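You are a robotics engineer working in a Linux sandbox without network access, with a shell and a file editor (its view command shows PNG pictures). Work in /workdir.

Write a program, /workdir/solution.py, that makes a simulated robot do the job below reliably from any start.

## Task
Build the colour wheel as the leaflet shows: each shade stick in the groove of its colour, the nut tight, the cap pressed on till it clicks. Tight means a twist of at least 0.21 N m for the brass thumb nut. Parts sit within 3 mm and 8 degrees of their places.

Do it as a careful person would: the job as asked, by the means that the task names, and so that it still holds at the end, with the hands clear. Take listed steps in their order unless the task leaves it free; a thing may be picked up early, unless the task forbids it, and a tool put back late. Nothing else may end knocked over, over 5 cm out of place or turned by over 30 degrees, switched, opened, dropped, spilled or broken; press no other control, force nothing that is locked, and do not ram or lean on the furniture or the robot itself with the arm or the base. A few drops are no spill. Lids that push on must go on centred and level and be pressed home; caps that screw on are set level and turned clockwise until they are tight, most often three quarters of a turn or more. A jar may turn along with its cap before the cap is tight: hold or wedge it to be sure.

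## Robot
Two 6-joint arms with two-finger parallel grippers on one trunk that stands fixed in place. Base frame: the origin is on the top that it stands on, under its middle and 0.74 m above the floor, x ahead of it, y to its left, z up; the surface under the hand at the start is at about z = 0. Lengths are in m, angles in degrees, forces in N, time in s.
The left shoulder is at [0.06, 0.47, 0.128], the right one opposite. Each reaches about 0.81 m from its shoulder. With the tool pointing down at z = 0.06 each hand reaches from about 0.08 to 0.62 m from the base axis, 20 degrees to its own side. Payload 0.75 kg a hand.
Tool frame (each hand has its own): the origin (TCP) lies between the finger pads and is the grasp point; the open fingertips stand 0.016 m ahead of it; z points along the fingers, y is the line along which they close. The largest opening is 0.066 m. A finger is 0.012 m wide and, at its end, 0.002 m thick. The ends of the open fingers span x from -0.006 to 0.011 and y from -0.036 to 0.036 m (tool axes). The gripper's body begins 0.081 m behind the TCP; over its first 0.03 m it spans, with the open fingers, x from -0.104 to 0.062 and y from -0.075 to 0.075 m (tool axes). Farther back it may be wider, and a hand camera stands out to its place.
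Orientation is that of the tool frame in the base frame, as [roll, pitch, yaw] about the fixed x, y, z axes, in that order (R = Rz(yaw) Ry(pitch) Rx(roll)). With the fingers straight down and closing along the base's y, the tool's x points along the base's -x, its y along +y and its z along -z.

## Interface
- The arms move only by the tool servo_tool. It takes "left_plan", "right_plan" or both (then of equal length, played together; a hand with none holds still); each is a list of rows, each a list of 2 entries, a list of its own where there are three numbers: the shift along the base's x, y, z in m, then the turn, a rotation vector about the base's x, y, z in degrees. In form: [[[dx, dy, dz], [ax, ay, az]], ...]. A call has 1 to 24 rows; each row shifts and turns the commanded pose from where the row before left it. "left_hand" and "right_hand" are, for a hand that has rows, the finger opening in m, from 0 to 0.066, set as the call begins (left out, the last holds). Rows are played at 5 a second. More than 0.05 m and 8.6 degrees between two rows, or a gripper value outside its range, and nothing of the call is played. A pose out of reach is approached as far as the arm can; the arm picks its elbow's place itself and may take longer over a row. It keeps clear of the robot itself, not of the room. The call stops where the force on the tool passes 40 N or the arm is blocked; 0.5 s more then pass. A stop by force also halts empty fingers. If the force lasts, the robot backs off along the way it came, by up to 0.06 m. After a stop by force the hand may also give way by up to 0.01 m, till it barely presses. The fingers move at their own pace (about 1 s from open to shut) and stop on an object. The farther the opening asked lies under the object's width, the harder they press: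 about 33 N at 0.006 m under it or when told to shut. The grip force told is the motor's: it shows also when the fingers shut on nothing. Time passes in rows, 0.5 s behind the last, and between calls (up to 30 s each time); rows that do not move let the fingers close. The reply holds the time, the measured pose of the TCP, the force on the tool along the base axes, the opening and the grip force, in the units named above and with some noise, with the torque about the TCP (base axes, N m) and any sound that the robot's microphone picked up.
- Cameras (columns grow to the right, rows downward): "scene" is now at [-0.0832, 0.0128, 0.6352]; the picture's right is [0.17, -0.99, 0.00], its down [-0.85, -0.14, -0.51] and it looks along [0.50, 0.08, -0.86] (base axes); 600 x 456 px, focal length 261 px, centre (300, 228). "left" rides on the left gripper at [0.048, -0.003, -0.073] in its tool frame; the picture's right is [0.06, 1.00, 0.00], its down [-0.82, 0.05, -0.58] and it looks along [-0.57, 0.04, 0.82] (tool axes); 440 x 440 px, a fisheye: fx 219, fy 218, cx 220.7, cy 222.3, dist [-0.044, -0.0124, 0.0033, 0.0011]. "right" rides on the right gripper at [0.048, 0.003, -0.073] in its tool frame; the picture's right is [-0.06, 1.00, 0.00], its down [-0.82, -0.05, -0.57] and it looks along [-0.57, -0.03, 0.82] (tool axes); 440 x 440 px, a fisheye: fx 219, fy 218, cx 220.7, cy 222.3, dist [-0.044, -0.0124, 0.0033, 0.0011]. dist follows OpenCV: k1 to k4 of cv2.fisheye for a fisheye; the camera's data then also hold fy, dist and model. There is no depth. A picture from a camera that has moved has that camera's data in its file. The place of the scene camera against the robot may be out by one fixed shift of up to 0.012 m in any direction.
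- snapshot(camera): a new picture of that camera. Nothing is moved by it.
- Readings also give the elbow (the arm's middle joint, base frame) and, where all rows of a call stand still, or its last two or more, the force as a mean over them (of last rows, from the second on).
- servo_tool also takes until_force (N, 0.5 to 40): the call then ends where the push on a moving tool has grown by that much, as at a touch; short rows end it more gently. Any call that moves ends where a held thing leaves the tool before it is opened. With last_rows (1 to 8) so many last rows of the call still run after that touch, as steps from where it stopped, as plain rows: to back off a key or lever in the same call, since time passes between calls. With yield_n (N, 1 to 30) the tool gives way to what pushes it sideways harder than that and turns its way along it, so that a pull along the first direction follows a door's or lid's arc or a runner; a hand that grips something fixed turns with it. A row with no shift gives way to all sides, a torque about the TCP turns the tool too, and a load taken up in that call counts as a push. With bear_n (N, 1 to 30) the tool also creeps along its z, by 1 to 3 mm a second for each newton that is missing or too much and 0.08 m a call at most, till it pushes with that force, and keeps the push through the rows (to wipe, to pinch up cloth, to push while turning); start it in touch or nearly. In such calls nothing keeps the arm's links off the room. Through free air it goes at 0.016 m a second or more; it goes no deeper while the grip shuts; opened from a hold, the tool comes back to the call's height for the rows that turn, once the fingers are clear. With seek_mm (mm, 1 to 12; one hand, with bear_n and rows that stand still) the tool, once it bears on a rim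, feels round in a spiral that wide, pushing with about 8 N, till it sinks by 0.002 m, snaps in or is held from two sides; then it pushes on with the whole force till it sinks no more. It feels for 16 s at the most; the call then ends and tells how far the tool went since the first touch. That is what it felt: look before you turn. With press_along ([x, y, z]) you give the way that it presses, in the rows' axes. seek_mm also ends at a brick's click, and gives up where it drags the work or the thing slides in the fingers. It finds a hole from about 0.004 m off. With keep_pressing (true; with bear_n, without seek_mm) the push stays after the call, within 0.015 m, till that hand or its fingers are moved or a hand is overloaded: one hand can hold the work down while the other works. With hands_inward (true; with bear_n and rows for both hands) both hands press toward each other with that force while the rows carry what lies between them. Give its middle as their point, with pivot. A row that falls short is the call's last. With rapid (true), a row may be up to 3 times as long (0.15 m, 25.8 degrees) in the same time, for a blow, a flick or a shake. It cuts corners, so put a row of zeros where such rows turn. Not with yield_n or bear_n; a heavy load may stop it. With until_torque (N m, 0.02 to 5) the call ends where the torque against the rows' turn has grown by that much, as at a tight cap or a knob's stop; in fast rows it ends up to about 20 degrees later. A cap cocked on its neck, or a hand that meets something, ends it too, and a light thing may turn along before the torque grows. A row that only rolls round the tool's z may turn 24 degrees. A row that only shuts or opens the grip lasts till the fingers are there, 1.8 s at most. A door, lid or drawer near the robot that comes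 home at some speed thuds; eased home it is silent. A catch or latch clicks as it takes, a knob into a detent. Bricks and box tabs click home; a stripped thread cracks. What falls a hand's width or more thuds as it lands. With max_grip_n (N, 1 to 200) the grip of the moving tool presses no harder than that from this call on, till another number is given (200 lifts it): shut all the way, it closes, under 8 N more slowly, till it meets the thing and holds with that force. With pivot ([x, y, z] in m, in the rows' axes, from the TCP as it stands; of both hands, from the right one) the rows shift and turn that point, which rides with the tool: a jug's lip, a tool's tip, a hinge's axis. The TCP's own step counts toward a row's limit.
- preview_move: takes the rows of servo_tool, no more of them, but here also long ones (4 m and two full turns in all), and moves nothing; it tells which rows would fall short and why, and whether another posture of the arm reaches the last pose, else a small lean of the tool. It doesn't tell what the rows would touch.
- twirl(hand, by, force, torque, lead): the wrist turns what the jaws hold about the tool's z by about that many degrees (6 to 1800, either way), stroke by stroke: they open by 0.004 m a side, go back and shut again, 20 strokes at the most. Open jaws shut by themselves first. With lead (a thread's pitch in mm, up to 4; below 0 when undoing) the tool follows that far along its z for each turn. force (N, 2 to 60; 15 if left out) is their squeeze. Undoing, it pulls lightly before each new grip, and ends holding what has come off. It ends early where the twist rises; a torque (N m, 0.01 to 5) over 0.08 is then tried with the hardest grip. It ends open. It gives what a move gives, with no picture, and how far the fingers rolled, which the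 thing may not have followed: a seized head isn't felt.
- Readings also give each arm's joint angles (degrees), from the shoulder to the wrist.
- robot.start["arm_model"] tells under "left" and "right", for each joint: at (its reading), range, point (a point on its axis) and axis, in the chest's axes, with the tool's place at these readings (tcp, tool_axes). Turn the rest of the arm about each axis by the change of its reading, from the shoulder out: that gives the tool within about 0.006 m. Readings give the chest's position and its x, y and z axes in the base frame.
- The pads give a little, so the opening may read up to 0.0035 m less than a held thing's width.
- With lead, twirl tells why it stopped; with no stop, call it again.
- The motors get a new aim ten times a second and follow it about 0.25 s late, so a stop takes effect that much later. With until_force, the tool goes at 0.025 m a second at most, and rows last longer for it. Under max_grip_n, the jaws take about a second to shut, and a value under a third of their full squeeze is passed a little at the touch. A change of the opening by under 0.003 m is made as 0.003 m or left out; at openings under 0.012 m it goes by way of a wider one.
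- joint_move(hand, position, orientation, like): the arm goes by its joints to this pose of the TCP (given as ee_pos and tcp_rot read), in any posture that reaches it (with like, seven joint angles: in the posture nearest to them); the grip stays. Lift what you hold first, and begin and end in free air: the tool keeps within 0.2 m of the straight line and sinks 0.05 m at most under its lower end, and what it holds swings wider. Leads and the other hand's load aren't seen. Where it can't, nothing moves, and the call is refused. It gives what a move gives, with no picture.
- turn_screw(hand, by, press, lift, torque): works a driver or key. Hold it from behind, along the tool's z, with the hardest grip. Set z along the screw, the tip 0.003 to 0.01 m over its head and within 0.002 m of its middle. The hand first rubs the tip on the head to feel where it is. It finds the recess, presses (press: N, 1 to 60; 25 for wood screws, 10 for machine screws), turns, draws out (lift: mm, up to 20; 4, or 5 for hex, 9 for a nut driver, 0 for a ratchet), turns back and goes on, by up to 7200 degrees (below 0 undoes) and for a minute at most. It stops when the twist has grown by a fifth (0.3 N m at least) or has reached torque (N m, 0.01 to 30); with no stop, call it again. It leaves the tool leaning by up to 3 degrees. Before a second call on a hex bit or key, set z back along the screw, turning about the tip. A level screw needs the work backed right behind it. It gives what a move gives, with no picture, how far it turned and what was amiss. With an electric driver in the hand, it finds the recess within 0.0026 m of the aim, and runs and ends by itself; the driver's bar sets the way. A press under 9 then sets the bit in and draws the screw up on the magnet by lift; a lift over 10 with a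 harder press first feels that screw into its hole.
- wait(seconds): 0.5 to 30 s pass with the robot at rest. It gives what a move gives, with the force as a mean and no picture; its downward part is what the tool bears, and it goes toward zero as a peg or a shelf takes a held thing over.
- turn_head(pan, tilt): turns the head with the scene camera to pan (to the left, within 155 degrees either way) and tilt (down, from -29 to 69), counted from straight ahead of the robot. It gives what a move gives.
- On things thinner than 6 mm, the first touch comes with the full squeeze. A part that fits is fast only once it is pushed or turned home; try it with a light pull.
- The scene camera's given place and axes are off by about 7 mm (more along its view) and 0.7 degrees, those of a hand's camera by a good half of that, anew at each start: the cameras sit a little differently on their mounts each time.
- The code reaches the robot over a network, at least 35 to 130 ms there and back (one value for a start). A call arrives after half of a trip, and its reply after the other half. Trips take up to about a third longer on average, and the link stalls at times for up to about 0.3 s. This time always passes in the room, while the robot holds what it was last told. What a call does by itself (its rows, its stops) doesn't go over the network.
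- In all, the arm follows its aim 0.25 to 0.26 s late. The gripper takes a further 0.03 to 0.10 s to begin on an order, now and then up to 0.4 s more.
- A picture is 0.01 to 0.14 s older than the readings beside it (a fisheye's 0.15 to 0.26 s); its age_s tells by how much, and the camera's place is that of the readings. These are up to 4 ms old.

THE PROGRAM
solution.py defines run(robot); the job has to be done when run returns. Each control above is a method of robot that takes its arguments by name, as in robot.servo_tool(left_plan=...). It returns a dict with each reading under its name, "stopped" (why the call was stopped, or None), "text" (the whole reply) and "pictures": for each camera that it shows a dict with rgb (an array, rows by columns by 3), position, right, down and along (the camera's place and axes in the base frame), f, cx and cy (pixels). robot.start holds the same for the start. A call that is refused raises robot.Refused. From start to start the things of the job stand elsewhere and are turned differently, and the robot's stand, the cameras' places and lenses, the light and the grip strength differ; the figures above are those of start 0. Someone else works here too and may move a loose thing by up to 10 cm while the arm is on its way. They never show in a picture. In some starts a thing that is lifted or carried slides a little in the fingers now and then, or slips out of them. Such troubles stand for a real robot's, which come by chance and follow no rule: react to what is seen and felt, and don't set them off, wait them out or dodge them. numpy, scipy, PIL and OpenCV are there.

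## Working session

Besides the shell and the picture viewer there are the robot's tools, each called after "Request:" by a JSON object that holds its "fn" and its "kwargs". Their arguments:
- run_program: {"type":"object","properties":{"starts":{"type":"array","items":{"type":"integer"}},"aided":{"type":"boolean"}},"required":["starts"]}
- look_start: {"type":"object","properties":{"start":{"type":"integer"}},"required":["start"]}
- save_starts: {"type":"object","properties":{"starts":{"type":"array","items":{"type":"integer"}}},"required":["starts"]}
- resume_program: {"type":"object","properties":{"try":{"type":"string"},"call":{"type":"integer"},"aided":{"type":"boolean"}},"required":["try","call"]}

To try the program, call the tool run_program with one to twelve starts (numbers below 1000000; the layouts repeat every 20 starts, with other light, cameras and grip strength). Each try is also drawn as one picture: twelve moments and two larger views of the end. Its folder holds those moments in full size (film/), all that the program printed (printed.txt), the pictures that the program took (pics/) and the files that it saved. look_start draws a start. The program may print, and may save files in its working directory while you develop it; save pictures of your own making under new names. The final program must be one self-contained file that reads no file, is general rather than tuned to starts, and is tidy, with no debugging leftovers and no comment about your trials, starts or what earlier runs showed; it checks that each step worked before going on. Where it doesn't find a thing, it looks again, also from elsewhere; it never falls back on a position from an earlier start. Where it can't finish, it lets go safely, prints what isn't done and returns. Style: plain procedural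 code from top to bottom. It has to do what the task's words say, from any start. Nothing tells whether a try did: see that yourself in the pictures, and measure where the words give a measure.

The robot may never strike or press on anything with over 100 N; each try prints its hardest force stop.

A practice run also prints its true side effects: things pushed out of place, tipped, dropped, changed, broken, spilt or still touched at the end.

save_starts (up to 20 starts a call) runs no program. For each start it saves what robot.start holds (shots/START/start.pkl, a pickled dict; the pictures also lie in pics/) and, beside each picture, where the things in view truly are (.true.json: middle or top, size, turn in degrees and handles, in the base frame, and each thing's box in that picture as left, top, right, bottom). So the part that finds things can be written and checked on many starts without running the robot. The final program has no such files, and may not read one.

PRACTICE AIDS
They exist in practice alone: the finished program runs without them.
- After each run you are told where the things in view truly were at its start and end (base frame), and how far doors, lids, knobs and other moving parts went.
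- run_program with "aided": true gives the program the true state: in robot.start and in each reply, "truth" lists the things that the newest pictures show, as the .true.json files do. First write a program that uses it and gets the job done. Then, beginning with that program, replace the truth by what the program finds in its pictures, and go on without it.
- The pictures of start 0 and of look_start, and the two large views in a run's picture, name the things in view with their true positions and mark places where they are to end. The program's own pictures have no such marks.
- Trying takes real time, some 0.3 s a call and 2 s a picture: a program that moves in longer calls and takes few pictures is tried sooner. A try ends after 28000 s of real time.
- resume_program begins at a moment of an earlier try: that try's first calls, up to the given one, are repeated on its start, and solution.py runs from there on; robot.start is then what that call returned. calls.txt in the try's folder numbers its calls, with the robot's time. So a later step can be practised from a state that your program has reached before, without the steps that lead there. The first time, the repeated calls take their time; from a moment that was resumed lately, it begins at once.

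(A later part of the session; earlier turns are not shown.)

Request:
{"fn": "run_program", "kwargs": {"starts": [510,513,514,515,516,518,519,524,523], "aided": false}}

```text
start 510: the program ran to its end; ended at 1158 s after 789 calls; force stops 0; side effects: none; picture: runs/065_start510/film.png
truly, at the start (base frame, m): wheel stand middle [0.267, -0.024, 0.071], turned 158.0 degrees; red shade stick middle [0.387, 0.2, 0.019], turned 90.0 degrees; orange shade stick middle [0.431, -0.28, 0.019], turned -90.0 degrees; yellow shade stick middle [0.255, 0.2, 0.019], turned 90.0 degrees; green shade stick middle [0.299, -0.28, 0.019], turned -90.0 degrees; teal shade stick middle [0.475, 0.2, 0.019], turned 90.0 degrees; blue shade stick middle [0.343, -0.28, 0.019], turned -90.0 degrees; purple shade stick middle [0.299, 0.2, 0.019], turned 90.0 degrees; pink shade stick middle [0.475, -0.28, 0.019], turned -90.0 degrees; brown shade stick middle [0.255, -0.28, 0.019], turned -90.0 degrees; black shade stick middle [0.431, 0.2, 0.019], turned 90.0 degrees; grey shade stick middle [0.387, -0.28, 0.019], turned -90.0 degrees; white shade stick middle [0.343, 0.2, 0.019], turned 90.0 degrees; black wheel cover middle [0.435, 0.095, 0.019], turned -90.0 degrees; pink grip sleeve middle [0.472, 0.024, 0.026], turned 103.0 degrees; wide washer middle [0.365, -0.19, 0.017], turned -90.0 degrees
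truly, at the end (base frame, m): wheel stand middle [0.267, -0.023, 0.071], turned 158.0 degrees; red shade stick middle [0.242, -0.085, 0.048], turned -112.0 degrees; orange shade stick middle [0.214, -0.064, 0.048], turned -142.0 degrees; yellow shade stick middle [0.201, -0.032, 0.048], turned -172.0 degrees; green shade stick middle [0.206, 0.002, 0.048], turned 158.0 degrees; teal shade stick middle [0.227, 0.029, 0.048], turned 128.0 degrees; blue shade stick middle [0.258, 0.042, 0.048], turned 98.0 degrees; purple shade stick middle [0.292, 0.039, 0.048], turned 68.0 degrees; pink shade stick middle [0.32, 0.017, 0.048], turned 38.0 degrees; brown shade stick middle [0.333, -0.015, 0.048], turned 8.0 degrees; black shade stick middle [0.329, -0.049, 0.048], turned -22.0 degrees; grey shade stick middle [0.308, -0.076, 0.048], turned -52.0 degrees; white shade stick middle [0.276, -0.089, 0.048], turned -82.0 degrees; black wheel cover middle [0.267, -0.023, 0.059], turned 126.0 degrees; pink grip sleeve middle [0.267, -0.023, 0.088], turned 82.0 degrees; wide washer middle [0.267, -0.024, 0.107], turned -49.0 degrees
[767] Trouble with the washer: the washer is not in the fingers as it should be.
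[1069] The nut took a twist of 0.34 N m.
[1147] The wheel is built: the sticks lie in their grooves, the nut is tight and the cap has clicked.

start 513: the program ran to its end; ended at 1032 s after 734 calls; force stops 0; side effects: none; picture: runs/065_start513/film.png
truly, at the start (base frame, m): wheel stand middle [0.27, 0.002, 0.071], turned -91.0 degrees; red shade stick middle [0.295, 0.253, 0.019], turned 89.0 degrees; orange shade stick middle [0.333, -0.227, 0.019], turned -91.0 degrees; yellow shade stick middle [0.163, 0.255, 0.019], turned 89.0 degrees; green shade stick middle [0.201, -0.225, 0.019], turned -91.0 degrees; teal shade stick middle [0.383, 0.252, 0.019], turned 89.0 degrees; blue shade stick middle [0.245, -0.225, 0.019], turned -91.0 degrees; purple shade stick middle [0.207, 0.254, 0.019], turned 89.0 degrees; pink shade stick middle [0.377, -0.227, 0.019], turned -91.0 degrees; brown shade stick middle [0.157, -0.224, 0.019], turned -91.0 degrees; black shade stick middle [0.339, 0.252, 0.019], turned 89.0 degrees; grey shade stick middle [0.289, -0.226, 0.019], turned -91.0 degrees; white shade stick middle [0.251, 0.254, 0.019], turned 89.0 degrees; black wheel cover middle [0.342, 0.148, 0.019], turned -91.0 degrees; pink grip sleeve middle [0.338, -0.122, 0.026], turned 47.0 degrees; wide washer middle [0.268, -0.136, 0.017], turned -91.0 degrees
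truly, at the end (base frame, m): wheel stand middle [0.269, 0.001, 0.071], turned -92.0 degrees; red shade stick middle [0.336, -0.002, 0.048], turned -2.0 degrees; orange shade stick middle [0.325, -0.034, 0.048], turned -33.0 degrees; yellow shade stick middle [0.3, -0.057, 0.048], turned -62.0 degrees; green shade stick middle [0.267, -0.065, 0.048], turned -92.0 degrees; teal shade stick middle [0.234, -0.054, 0.048], turned -122.0 degrees; blue shade stick middle [0.211, -0.03, 0.048], turned -152.0 degrees; purple shade stick middle [0.203, 0.005, 0.048], turned 178.0 degrees; pink shade stick middle [0.213, 0.036, 0.048], turned 148.0 degrees; brown shade stick middle [0.239, 0.06, 0.048], turned 118.0 degrees; black shade stick middle [0.272, 0.068, 0.048], turned 88.0 degrees; grey shade stick middle [0.305, 0.057, 0.048], turned 57.0 degrees; white shade stick middle [0.329, 0.033, 0.048], turned 28.0 degrees; black wheel cover middle [0.269, 0.002, 0.06], turned -33.0 degrees; pink grip sleeve middle [0.27, 0.002, 0.088], turned 15.0 degrees; wide washer middle [0.269, 0.001, 0.107], turned -34.0 degrees
[971] The nut took a twist of 0.31 N m.
[1026] The wheel is built: the sticks lie in their grooves, the nut is tight and the cap has clicked.

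start 514: the program ran to its end; ended at 1294 s after 883 calls; force stops 0; side effects: none; picture: runs/065_start514/film.png
truly, at the start (base frame, m): wheel stand middle [0.332, -0.012, 0.071], turned -78.0 degrees; red shade stick middle [0.337, 0.25, 0.019], turned 90.0 degrees; orange shade stick middle [0.381, -0.229, 0.019], turned -90.0 degrees; yellow shade stick middle [0.205, 0.25, 0.019], turned 90.0 degrees; green shade stick middle [0.249, -0.229, 0.019], turned -90.0 degrees; teal shade stick middle [0.425, 0.25, 0.019], turned 90.0 degrees; blue shade stick middle [0.293, -0.229, 0.019], turned -90.0 degrees; purple shade stick middle [0.249, 0.25, 0.019], turned 90.0 degrees; pink shade stick middle [0.425, -0.229, 0.019], turned -90.0 degrees; brown shade stick middle [0.205, -0.229, 0.019], turned -90.0 degrees; black shade stick middle [0.381, 0.25, 0.019], turned 90.0 degrees; grey shade stick middle [0.337, -0.229, 0.019], turned -90.0 degrees; white shade stick middle [0.293, 0.25, 0.019], turned 90.0 degrees; black wheel cover middle [0.385, 0.145, 0.019], turned -90.0 degrees; pink grip sleeve middle [0.473, -0.086, 0.019], turned 102.0 degrees; wide washer middle [0.315, -0.14, 0.017], turned -90.0 degrees
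truly, at the end (base frame, m): wheel stand middle [0.331, -0.01, 0.071], turned -83.0 degrees; red shade stick middle [0.398, -0.003, 0.048], turned 6.0 degrees; orange shade stick middle [0.392, -0.037, 0.048], turned -23.0 degrees; yellow shade stick middle [0.371, -0.064, 0.048], turned -54.0 degrees; green shade stick middle [0.339, -0.076, 0.048], turned -83.0 degrees; teal shade stick middle [0.305, -0.072, 0.048], turned -114.0 degrees; blue shade stick middle [0.278, -0.05, 0.048], turned -143.0 degrees; purple shade stick middle [0.266, -0.018, 0.048], turned -173.0 degrees; pink shade stick middle [0.271, 0.016, 0.048], turned 157.0 degrees; brown shade stick middle [0.292, 0.042, 0.048], turned 128.0 degrees; black shade stick middle [0.324, 0.056, 0.048], turned 97.0 degrees; grey shade stick middle [0.358, 0.05, 0.048], turned 67.0 degrees; white shade stick middle [0.385, 0.029, 0.048], turned 37.0 degrees; black wheel cover middle [0.332, -0.011, 0.059], turned -114.0 degrees; pink grip sleeve middle [0.332, -0.01, 0.088], turned -79.0 degrees; wide washer middle [0.332, -0.01, 0.107], turned 87.0 degrees
[186] Trouble with the yellow stick: the yellow stick is not where it was.
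[729] Trouble with the sleeve: no hand can bring the sleeve to its place.
[1190] The nut took a twist of 0.32 N m.
[1287] The wheel is built: the sticks lie in their grooves, the nut is tight and the cap has clicked.

start 515: the program ran to its end; ended at 1128 s after 765 calls; force stops 0; side effects: none; picture: runs/065_start515/film.png
truly, at the start (base frame, m): wheel stand middle [0.315, -0.002, 0.071], turned -90.0 degrees; red shade stick middle [0.337, 0.25, 0.019], turned 90.0 degrees; orange shade stick middle [0.381, -0.229, 0.019], turned -90.0 degrees; yellow shade stick middle [0.205, 0.25, 0.019], turned 90.0 degrees; green shade stick middle [0.249, -0.229, 0.019], turned -90.0 degrees; teal shade stick middle [0.425, 0.25, 0.019], turned 90.0 degrees; blue shade stick middle [0.293, -0.229, 0.019], turned -90.0 degrees; purple shade stick middle [0.249, 0.25, 0.019], turned 90.0 degrees; pink shade stick middle [0.425, -0.229, 0.019], turned -90.0 degrees; brown shade stick middle [0.205, -0.229, 0.019], turned -90.0 degrees; black shade stick middle [0.381, 0.25, 0.019], turned 90.0 degrees; grey shade stick middle [0.337, -0.229, 0.019], turned -90.0 degrees; white shade stick middle [0.293, 0.25, 0.019], turned 90.0 degrees; black wheel cover middle [0.385, 0.145, 0.019], turned -90.0 degrees; pink grip sleeve middle [0.444, -0.101, 0.026], turned -91.0 degrees; wide washer middle [0.315, -0.14, 0.017], turned -90.0 degrees
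truly, at the end (base frame, m): wheel stand middle [0.314, -0.001, 0.071], turned -91.0 degrees; red shade stick middle [0.38, -0.002, 0.048], turned -1.0 degrees; orange shade stick middle [0.37, -0.035, 0.048], turned -31.0 degrees; yellow shade stick middle [0.345, -0.059, 0.048], turned -61.0 degrees; green shade stick middle [0.312, -0.067, 0.048], turned -91.0 degrees; teal shade stick middle [0.279, -0.057, 0.048], turned -121.0 degrees; blue shade stick middle [0.255, -0.032, 0.048], turned -151.0 degrees; purple shade stick middle [0.247, 0.001, 0.048], turned 179.0 degrees; pink shade stick middle [0.257, 0.034, 0.048], turned 150.0 degrees; brown shade stick middle [0.281, 0.058, 0.048], turned 120.0 degrees; black shade stick middle [0.315, 0.065, 0.048], turned 88.0 degrees; grey shade stick middle [0.348, 0.056, 0.048], turned 59.0 degrees; white shade stick middle [0.372, 0.031, 0.048], turned 29.0 degrees; black wheel cover middle [0.313, -0.001, 0.059], turned 146.0 degrees; pink grip sleeve middle [0.313, -0.001, 0.088], turned -95.0 degrees; wide washer middle [0.313, -0.001, 0.107], turned -33.0 degrees
[1050] The nut took a twist of 0.40 N m.
[1121] The wheel is built: the sticks lie in their grooves, the nut is tight and the cap has clicked.

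start 516: the program ran to its end; ended at 1036 s after 771 calls; force stops 0; side effects: none; picture: runs/065_start516/film.png
truly, at the start (base frame, m): wheel stand middle [0.265, -0.002, 0.071], turned -90.0 degrees; red shade stick middle [0.287, 0.25, 0.019], turned 90.0 degrees; orange shade stick middle [0.331, -0.23, 0.019], turned -90.0 degrees; yellow shade stick middle [0.155, 0.25, 0.019], turned 90.0 degrees; green shade stick middle [0.199, -0.23, 0.019], turned -90.0 degrees; teal shade stick middle [0.375, 0.25, 0.019], turned 90.0 degrees; blue shade stick middle [0.243, -0.23, 0.019], turned -90.0 degrees; purple shade stick middle [0.199, 0.25, 0.019], turned 90.0 degrees; pink shade stick middle [0.375, -0.23, 0.019], turned -90.0 degrees; brown shade stick middle [0.155, -0.23, 0.019], turned -90.0 degrees; black shade stick middle [0.331, 0.25, 0.019], turned 90.0 degrees; grey shade stick middle [0.287, -0.23, 0.019], turned -90.0 degrees; white shade stick middle [0.243, 0.25, 0.019], turned 90.0 degrees; black wheel cover middle [0.335, 0.145, 0.019], turned -90.0 degrees; pink grip sleeve middle [0.372, -0.101, 0.026], turned -80.0 degrees; wide washer middle [0.265, -0.14, 0.017], turned -90.0 degrees
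truly, at the end (base frame, m): wheel stand middle [0.265, 0.0, 0.071], turned -94.0 degrees; red shade stick middle [0.331, -0.005, 0.048], turned -3.0 degrees; orange shade stick middle [0.32, -0.037, 0.048], turned -34.0 degrees; yellow shade stick middle [0.294, -0.059, 0.048], turned -63.0 degrees; green shade stick middle [0.26, -0.066, 0.048], turned -93.0 degrees; teal shade stick middle [0.228, -0.055, 0.048], turned -124.0 degrees; blue shade stick middle [0.205, -0.03, 0.048], turned -153.0 degrees; purple shade stick middle [0.198, 0.005, 0.048], turned 176.0 degrees; pink shade stick middle [0.209, 0.037, 0.048], turned 147.0 degrees; brown shade stick middle [0.235, 0.06, 0.048], turned 116.0 degrees; black shade stick middle [0.269, 0.066, 0.048], turned 86.0 degrees; grey shade stick middle [0.302, 0.055, 0.048], turned 56.0 degrees; white shade stick middle [0.324, 0.029, 0.048], turned 26.0 degrees; black wheel cover middle [0.264, 0.0, 0.059], turned -36.0 degrees; pink grip sleeve middle [0.265, 0.0, 0.088], turned -54.0 degrees; wide washer middle [0.265, 0.0, 0.107], turned -36.0 degrees
[970] The nut took a twist of 0.34 N m.
[1029] The wheel is built: the sticks lie in their grooves, the nut is tight and the cap has clicked.

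start 518: the program ran to its end; ended at 1003 s after 712 calls; force stops 0; side effects: none; picture: runs/065_start518/film.png
truly, at the start (base frame, m): wheel stand middle [0.252, -0.034, 0.071], turned -69.0 degrees; red shade stick middle [0.387, 0.2, 0.019], turned 90.0 degrees; orange shade stick middle [0.431, -0.28, 0.019], turned -90.0 degrees; yellow shade stick middle [0.255, 0.2, 0.019], turned 90.0 degrees; green shade stick middle [0.299, -0.28, 0.019], turned -90.0 degrees; teal shade stick middle [0.475, 0.2, 0.019], turned 90.0 degrees; blue shade stick middle [0.343, -0.28, 0.019], turned -90.0 degrees; purple shade stick middle [0.299, 0.2, 0.019], turned 90.0 degrees; pink shade stick middle [0.475, -0.28, 0.019], turned -90.0 degrees; brown shade stick middle [0.255, -0.28, 0.019], turned -90.0 degrees; black shade stick middle [0.431, 0.2, 0.019], turned 90.0 degrees; grey shade stick middle [0.387, -0.28, 0.019], turned -90.0 degrees; white shade stick middle [0.343, 0.2, 0.019], turned 90.0 degrees; black wheel cover middle [0.469, -0.004, 0.019], turned -100.0 degrees; pink grip sleeve middle [0.442, -0.097, 0.026], turned 139.0 degrees; wide washer middle [0.365, -0.19, 0.017], turned -90.0 degrees
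truly, at the end (base frame, m): wheel stand middle [0.254, -0.034, 0.071], turned -72.0 degrees; red shade stick middle [0.317, -0.013, 0.048], turned 18.0 degrees; orange shade stick middle [0.318, -0.047, 0.048], turned -12.0 degrees; yellow shade stick middle [0.303, -0.078, 0.048], turned -42.0 degrees; green shade stick middle [0.274, -0.097, 0.048], turned -72.0 degrees; teal shade stick middle [0.239, -0.099, 0.048], turned -103.0 degrees; blue shade stick middle [0.209, -0.083, 0.048], turned -132.0 degrees; purple shade stick middle [0.191, -0.054, 0.048], turned -162.0 degrees; pink shade stick middle [0.189, -0.02, 0.048], turned 168.0 degrees; brown shade stick middle [0.204, 0.011, 0.048], turned 138.0 degrees; black shade stick middle [0.233, 0.03, 0.048], turned 108.0 degrees; grey shade stick middle [0.267, 0.031, 0.048], turned 78.0 degrees; white shade stick middle [0.298, 0.016, 0.048], turned 48.0 degrees; black wheel cover middle [0.254, -0.034, 0.059], turned -83.0 degrees; pink grip sleeve middle [0.254, -0.034, 0.088], turned 158.0 degrees; wide washer middle [0.253, -0.033, 0.107], turned -13.0 degrees
[947] The nut took a twist of 0.36 N m.
[994] The wheel is built: the sticks lie in their grooves, the nut is tight and the cap has clicked.

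start 519: the program ran to its end; ended at 1111 s after 770 calls; force stops 0; side effects: none; picture: runs/065_start519/film.png
truly, at the start (base frame, m): wheel stand middle [0.265, -0.052, 0.071], turned -90.0 degrees; red shade stick middle [0.287, 0.2, 0.019], turned 90.0 degrees; orange shade stick middle [0.331, -0.279, 0.019], turned -90.0 degrees; yellow shade stick middle [0.155, 0.2, 0.019], turned 90.0 degrees; green shade stick middle [0.199, -0.279, 0.019], turned -90.0 degrees; teal shade stick middle [0.375, 0.2, 0.019], turned 90.0 degrees; blue shade stick middle [0.243, -0.279, 0.019], turned -90.0 degrees; purple shade stick middle [0.199, 0.2, 0.019], turned 90.0 degrees; pink shade stick middle [0.375, -0.279, 0.019], turned -90.0 degrees; brown shade stick middle [0.155, -0.279, 0.019], turned -90.0 degrees; black shade stick middle [0.331, 0.2, 0.019], turned 90.0 degrees; grey shade stick middle [0.287, -0.279, 0.019], turned -90.0 degrees; white shade stick middle [0.243, 0.2, 0.019], turned 90.0 degrees; black wheel cover middle [0.335, 0.095, 0.019], turned -90.0 degrees; pink grip sleeve middle [0.4, -0.066, 0.026], turned -83.0 degrees; wide washer middle [0.265, -0.19, 0.017], turned -90.0 degrees
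truly, at the end (base frame, m): wheel stand middle [0.265, -0.051, 0.071], turned -90.0 degrees; red shade stick middle [0.332, -0.052, 0.048], turned 0.0 degrees; orange shade stick middle [0.322, -0.084, 0.048], turned -30.0 degrees; yellow shade stick middle [0.298, -0.109, 0.048], turned -60.0 degrees; green shade stick middle [0.265, -0.117, 0.048], turned -89.0 degrees; teal shade stick middle [0.231, -0.109, 0.048], turned -120.0 degrees; blue shade stick middle [0.208, -0.084, 0.048], turned -150.0 degrees; purple shade stick middle [0.198, -0.05, 0.048], turned 180.0 degrees; pink shade stick middle [0.208, -0.018, 0.048], turned 150.0 degrees; brown shade stick middle [0.232, 0.007, 0.048], turned 120.0 degrees; black shade stick middle [0.265, 0.016, 0.048], turned 90.0 degrees; grey shade stick middle [0.299, 0.006, 0.048], turned 60.0 degrees; white shade stick middle [0.323, -0.018, 0.048], turned 30.0 degrees; black wheel cover middle [0.265, -0.051, 0.059], turned -122.0 degrees; pink grip sleeve middle [0.266, -0.051, 0.088], turned -144.0 degrees; wide washer middle [0.265, -0.051, 0.107], turned -40.0 degrees
[730] Trouble with the washer: the washer is not seen in its place.
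[1055] The nut took a twist of 0.39 N m.
[1104] The wheel is built: the sticks lie in their grooves, the nut is tight and the cap has clicked.

start 524: the program ran to its end; ended at 1046 s after 732 calls; force stops 0; side effects: none; picture: runs/065_start524/film.png
truly, at the start (base frame, m): wheel stand middle [0.234, 0.044, 0.071], turned -4.0 degrees; red shade stick middle [0.337, 0.25, 0.019], turned 90.0 degrees; orange shade stick middle [0.381, -0.23, 0.019], turned -90.0 degrees; yellow shade stick middle [0.205, 0.25, 0.019], turned 90.0 degrees; green shade stick middle [0.249, -0.23, 0.019], turned -90.0 degrees; teal shade stick middle [0.425, 0.25, 0.019], turned 90.0 degrees; blue shade stick middle [0.293, -0.23, 0.019], turned -90.0 degrees; purple shade stick middle [0.249, 0.25, 0.019], turned 90.0 degrees; pink shade stick middle [0.425, -0.23, 0.019], turned -90.0 degrees; brown shade stick middle [0.205, -0.23, 0.019], turned -90.0 degrees; black shade stick middle [0.381, 0.25, 0.019], turned 90.0 degrees; grey shade stick middle [0.337, -0.23, 0.019], turned -90.0 degrees; white shade stick middle [0.293, 0.25, 0.019], turned 90.0 degrees; black wheel cover middle [0.408, 0.134, 0.019], turned -20.0 degrees; pink grip sleeve middle [0.429, 0.037, 0.026], turned -41.0 degrees; wide washer middle [0.315, -0.14, 0.017], turned -90.0 degrees
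truly, at the end (base frame, m): wheel stand middle [0.235, 0.043, 0.071], turned -3.0 degrees; red shade stick middle [0.24, 0.109, 0.048], turned 87.0 degrees; orange shade stick middle [0.272, 0.099, 0.048], turned 56.0 degrees; yellow shade stick middle [0.295, 0.073, 0.048], turned 27.0 degrees; green shade stick middle [0.302, 0.039, 0.048], turned -3.0 degrees; teal shade stick middle [0.291, 0.007, 0.048], turned -33.0 degrees; blue shade stick middle [0.264, -0.016, 0.048], turned -63.0 degrees; purple shade stick middle [0.231, -0.023, 0.048], turned -93.0 degrees; pink shade stick middle [0.198, -0.012, 0.048], turned -123.0 degrees; brown shade stick middle [0.175, 0.014, 0.048], turned -153.0 degrees; black shade stick middle [0.169, 0.048, 0.048], turned 177.0 degrees; grey shade stick middle [0.18, 0.08, 0.048], turned 147.0 degrees; white shade stick middle [0.206, 0.103, 0.048], turned 116.0 degrees; black wheel cover middle [0.235, 0.044, 0.059], turned -56.0 degrees; pink grip sleeve middle [0.236, 0.043, 0.088], turned -43.0 degrees; wide washer middle [0.235, 0.043, 0.107], turned -36.0 degrees
[973] The nut took a twist of 0.33 N m.
[1037] The wheel is built: the sticks lie in their grooves, the nut is tight and the cap has clicked.

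start 523: the program ran to its end; ended at 988 s after 721 calls; force stops 0; side effects: none; picture: runs/065_start523/film.png
truly, at the start (base frame, m): wheel stand middle [0.283, -0.021, 0.071], turned 86.0 degrees; red shade stick middle [0.287, 0.25, 0.019], turned 90.0 degrees; orange shade stick middle [0.331, -0.23, 0.019], turned -90.0 degrees; yellow shade stick middle [0.155, 0.25, 0.019], turned 90.0 degrees; green shade stick middle [0.199, -0.23, 0.019], turned -90.0 degrees; teal shade stick middle [0.375, 0.25, 0.019], turned 90.0 degrees; blue shade stick middle [0.243, -0.23, 0.019], turned -90.0 degrees; purple shade stick middle [0.199, 0.25, 0.019], turned 90.0 degrees; pink shade stick middle [0.375, -0.23, 0.019], turned -90.0 degrees; brown shade stick middle [0.155, -0.23, 0.019], turned -90.0 degrees; black shade stick middle [0.331, 0.25, 0.019], turned 90.0 degrees; grey shade stick middle [0.287, -0.23, 0.019], turned -90.0 degrees; white shade stick middle [0.243, 0.25, 0.019], turned 90.0 degrees; black wheel cover middle [0.326, 0.129, 0.019], turned -8.0 degrees; pink grip sleeve middle [0.362, -0.155, 0.026], turned 178.0 degrees; wide washer middle [0.265, -0.14, 0.017], turned -90.0 degrees
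truly, at the end (base frame, m): wheel stand middle [0.283, -0.021, 0.071], turned 86.0 degrees; red shade stick middle [0.217, -0.016, 0.048], turned 177.0 degrees; orange shade stick middle [0.228, 0.016, 0.048], turned 147.0 degrees; yellow shade stick middle [0.254, 0.04, 0.048], turned 116.0 degrees; green shade stick middle [0.287, 0.046, 0.048], turned 87.0 degrees; teal shade stick middle [0.32, 0.035, 0.048], turned 57.0 degrees; blue shade stick middle [0.343, 0.009, 0.048], turned 27.0 degrees; purple shade stick middle [0.35, -0.024, 0.048], turned -3.0 degrees; pink shade stick middle [0.338, -0.057, 0.048], turned -34.0 degrees; brown shade stick middle [0.313, -0.081, 0.048], turned -64.0 degrees; black shade stick middle [0.279, -0.087, 0.048], turned -93.0 degrees; grey shade stick middle [0.246, -0.076, 0.048], turned -123.0 degrees; white shade stick middle [0.224, -0.05, 0.048], turned -153.0 degrees; black wheel cover middle [0.283, -0.02, 0.06], turned 78.0 degrees; pink grip sleeve middle [0.283, -0.021, 0.088], turned -147.0 degrees; wide washer middle [0.283, -0.021, 0.107], turned 57.0 degrees
[938] The nut took a twist of 0.36 N m.
[982] The wheel is built: the sticks lie in their grooves, the nut is tight and the cap has clicked.
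```

```bash
cd /workdir && cat > dev/scan.sh <<'EOF'
#!/bin/sh
for r in "$@"; do
  echo "== $r"
  grep "wheel \[" $r/trace.txt | sed 's/  */ /g' | awk -F'[][]' '$2>95{split($4,a," "); split($6,b," "); if ((a[1]*a[1]+a[2]*a[2]>16) && $7+0>45) print "  moved", $0}' | cut -c1-100 | head -3
  grep "NO ROUTE\|INSPECT.*False\|   ! " $r/trace.txt | grep -v "torque grew\|heard: snap" | sed 's/  */ /g' | cut -c1-150 | head -6
done
EOF
chmod +x dev/scan.sh; dev/scan.sh runs/065_*; awk -F'[][]' '$2>=655 && $2<=800' runs/065_start514/trace.txt | grep -v "step err\|look \|wheel \[\|held \[" | sed 's/  */ /g' | cut -c1-150 | head -60
```

```text
== runs/065_start510
== runs/065_start513
== runs/065_start514
== runs/065_start515
== runs/065_start516
== runs/065_start518
== runs/065_start519
== runs/065_start523
== runs/065_start524
[659] travel right [397.4 -64.4 99.9] [-180. 0. 172.3] err [-1. 1.5 0.9] [ 0.1 -0.1 -0.3] F [-10.6 -15.1 -3.9]
[659] see yellow [0.2 0.3 1.8] [ 0.7 3.4 -0.1] at [356.2 -35.2 48.7] [ 0.5 3.2 -47.9]
[659] misplaced yellow [0.41 1.8 3.46 0.17]
[659] see green [ 1.1 -0.1 0.6] [-0.2 1.3 0.4] at [340.8 -44. 47.5] [ -0.7 1. -77.4]
[659] misplaced green [1.14 0.59 1.35 0.38]
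[659] see teal [1.1 0.4 0.7] [-0.5 1.1 0.9] at [323.7 -43.3 47.7] [ -0.8 0.5 -106.9]
[659] misplaced teal [1.21 0.66 1.18 0.95]
[659] see blue [0.8 0.9 0.1] [-0.8 0.9 0.2] at [309.4 -34.1 47.1] [ -0.7 0.2 -137.6]
[659] misplaced blue [1.27 0.09 1.2 0.22]
[659] see purple [ 0. 0.7 -0.8] [-0.1 0. -0.1] at [301.7 -18.4 46.2] [ 0.3 -0.5 -167.9]
[659] misplaced purple [ 0.74 -0.77 0.06 0.06]
[659] see pink [-0.7 0.9 -0.6] [-1.4 0.3 0.3] at [302.8 -1.7 46.2] [ -0.8 0. 162.5]
[659] misplaced pink [ 1.12 -0.59 1.43 0.27]
[659] see brown [-1. 0.5 -0.6] [-0.3 0.3 0.5] at [312. 12.6 46. ] [ 0.3 0.3 132.7]
[659] misplaced brown [ 1.12 -0.64 0.43 0.53]
[659] see black [ 0.1 -0.5 -0.5] [-0.1 0.5 0.4] at [327.3 21.6 45.9] [ 0.5 0.9 102.5]
[659] misplaced black [ 0.49 -0.51 0.48 0.35]
[659] see grey [-0. -0.2 0. ] [-0.1 -0.4 0.5] at [344. 20.5 46.3] [ 0.2 0.2 72.7]
[659] misplaced grey [0.23 0.05 0.41 0.54]
[659] see white [-0.1 -1.7 -1.6] [ 1.7 0.9 -0.4] at [359.2 10. 44.7] [ 1.6 1.5 41.8]
[659] misplaced white [ 1.68 -1.55 1.88 0.43]
[664] travel right [ 240. -340. 230.] [180. 0. 180.] err [-0.3 0.3 0.6] [0.1 0.1 0.2] F [6.4 5.2 3.4]
[668] travel left [406.8 136.2 70.1] [180. 0. 136.1] err [-0.2 0.5 1.6] [-0.1 -0.2 0.1] F [-1.4 2.6 1.5]
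[668] anyhow cover [384.4 147. 5.5] [-0.2 0.5 -0. ] 0.83 True
[668] INSPECT cover [391. 151.5 8. ] [0. 0. 0.] True
[668] PLAN cover 0.8 0.5 left [ 0.3 -0.3 25.2] [180. 10. 135.]
[674] travel left [384.7 146.7 65.8] [-180. 10. 135.] err [-0.2 0.1 1.6] [-0.1 -0.2 -0.2] F [ 9.4 -9.8 -0.7]
[674] see cover [ 0.2 0.2 -0.8] [-0.5 -0.2 0. ] at [384.6 147.1 4.8] [-0.5 -0.2 0. ] share 0.77
[676] see cover [-0.1 -0.1 0.2] [-0.8 -0.3 0. ] at [384.5 147.1 4.9] [-0.8 -0.3 0. ] share 0.65
[680] fingers 0.0 0.0272 16.3
[682] see cover [ 0.3 0.2 -0. ] [-0.9 -0.4 0. ] at [385.1 147.1 20.2] [-0.9 -0.2 0.1] share 0.65
[694] travel left [343.8 -33.7 172.7] [-179.7 9.4 117.3] err [-0.1 -0.7 2. ] [-0.1 -0.1 0.1] F [ 14.2 -24.8 6.9]
[694] see cover [-0. -0.2 -0.3] [-0.4 0. -0. ] at [344. -32.2 145.1] [ -0.8 0.3 -17.9] share 0.64
[696] travel left [335. -10.8 172.9] [-179.9 9.2 117.3] err [ 0.1 -0.9 1.5] [-0.4 -0.4 0.1] F [ 12. -21. 6.]
[696] see cover [0. 0.2 0.3] [ 0.4 -0.1 -0. ] at [334.9 -8.7 145.9] [ 0.1 0.5 -17.8] share 0.63
[702] see cover [-0. -0.1 0. ] [ 0. 0.1 -0. ] at [334.7 -10. 136.9] [ -0.6 0.4 -17.8] share 0.65
[704] see cover [-0. 0. -0.] [-0.2 0.1 -0. ] at [334.5 -9.9 127.1] [ -0.7 0.7 -17.8] share 0.66
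[718] fingers 0.043 0.0432 0.1
[720] see cover [ 0.5 -0. 0.5] [-1.1 -0.2 0. ] at [334.4 -10.2 47.4] [-1.4 0.2 12.3] share 0.62
[720] misplaced cover [0.52 0.46 1.15 0. ]
[720] BUILT cover call 528
[725] travel left [240. 340. 230.] [180. 0. 180.] err [ 0.4 -0.2 -1. ] [ 0.1 -0.1 0.3] F [-1. -1.6 -7.3]
[729] travel right [463.5 -87.8 101.2] [-180. 15. -136.3] err [1. 0.6 0. ] [-0. -0.4 -0.1] F [-12.4 -12. -4.1]
[729] anyhow sleeve [456.1 -85.2 8.8] [-2.7 72.2 2.6] 0.71 True
[729] INSPECT sleeve [467.5 -81. 0. ] [0. 0. 0.] True
[729] PLAN sleeve inf inf None None
[729] PRINT Trouble with the sleeve: no hand can bring the sleeve to its place.
[746] travel right [ 240. -340. 230.] [180. 0. 180.] err [-0.4 0.2 1. ] [0.1 0.1 0.2] F [5.9 5.5 5.5]
[752] travel right [338.3 -6.4 143.2] [-180. 15. -120.7] err [-0.2 2.1 0.6] [ 0.2 -0.3 0.3] F [ -8.5 -13.9 -5.2]
[752] see sleeve None at None share 0.38
[752] misplaced sleeve [inf inf inf inf]
[759] travel right [469. -90.3 97.5] [-180. 15. -136.9] err [ 0.5 0.3 -0.2] [-0. -0. 0.2] F [2.7 2.6 5.2]
[759] anyhow sleeve [460.4 -83.6 6.3] [ 0.6 54. -0. ] 0.63 True
[759] INSPECT sleeve [456.1 -85.2 8.8] [-2.7 72.2 2.6] True
[759] PLAN sleeve 24.5 13.2 right [-7.7 0.1 21. ] [180. -55. -0.4]
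[759] PLAN sleeve 1.0 0.3 left [ 0.5 0.3 26.2] [ 180. 10. -150.]
[759] PLAN sleeve 0.9 0.4 right [ 0.5 0.3 26.2] [ 180. 10. -150.]
[777] travel right [472.2 -83.7 59.7] [180. -6. -0.8] err [-0. -0.4 0.4] [-0.1 0.1 0. ] F [4. 4.7 4.3]
[777] see sleeve [-0.9 0.1 0.3] [ 1. -2.5 -0. ] at [460.1 -83.4 7.3] [ 1.5 51.5 -0.1] share 0.95
[779] see sleeve [ 0. 0.4 -0.3] [ 0.1 -0.1 -0. ] at [459.9 -83. 7.1] [ 1.6 51.4 -0.1] share 0.89
```

```bash
cd /workdir && ls && ls src && wc -l src/*.py && cat build.sh && cat dev/scan.sh && ls runs | tail -5
```

```text
backup
build.sh
dev
pics
runs
shots
show.py
solution.py
src
start0
a_geom.py
b_arm.py
c_cam.py
d_wheel.py
dbg.py
e_stick.py
f_round.py
g_way.py
h_plan.py
i_find.py
j_ready.py
k_sticks.py
l_search.py
m_nut.py
n_main.py
x1.py
x7.py
x8.py
    92 src/a_geom.py
   229 src/b_arm.py
   156 src/c_cam.py
   118 src/d_wheel.py
    94 src/dbg.py
    86 src/e_stick.py
   146 src/f_round.py
   187 src/g_way.py
   186 src/h_plan.py
   138 src/i_find.py
    79 src/j_ready.py
   231 src/k_sticks.py
    84 src/l_search.py
   116 src/m_nut.py
    86 src/n_main.py
    14 src/x1.py
    15 src/x7.py
     6 src/x8.py
  2063 total
#!/bin/sh
cd /workdir
cat src/[a-w]_*.py > dev/lib.py
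cat dev/lib.py src/dbg.py "$@" > solution.py
python -c "import solution"
#!/bin/sh
for r in "$@"; do
  echo "== $r"
  grep "wheel \[" $r/trace.txt | sed 's/  */ /g' | awk -F'[][]' '$2>95{split($4,a," "); split($6,b," "); if ((a[1]*a[1]+a[2]*a[2]>16) && $7+0>45) print "  moved", $0}' | cut -c1-100 | head -3
  grep "NO ROUTE\|INSPECT.*False\|   ! " $r/trace.txt | grep -v "torque grew\|heard: snap" | sed 's/  */ /g' | cut -c1-150 | head -6
done
065_start516
065_start518
065_start519
065_start523
065_start524
```

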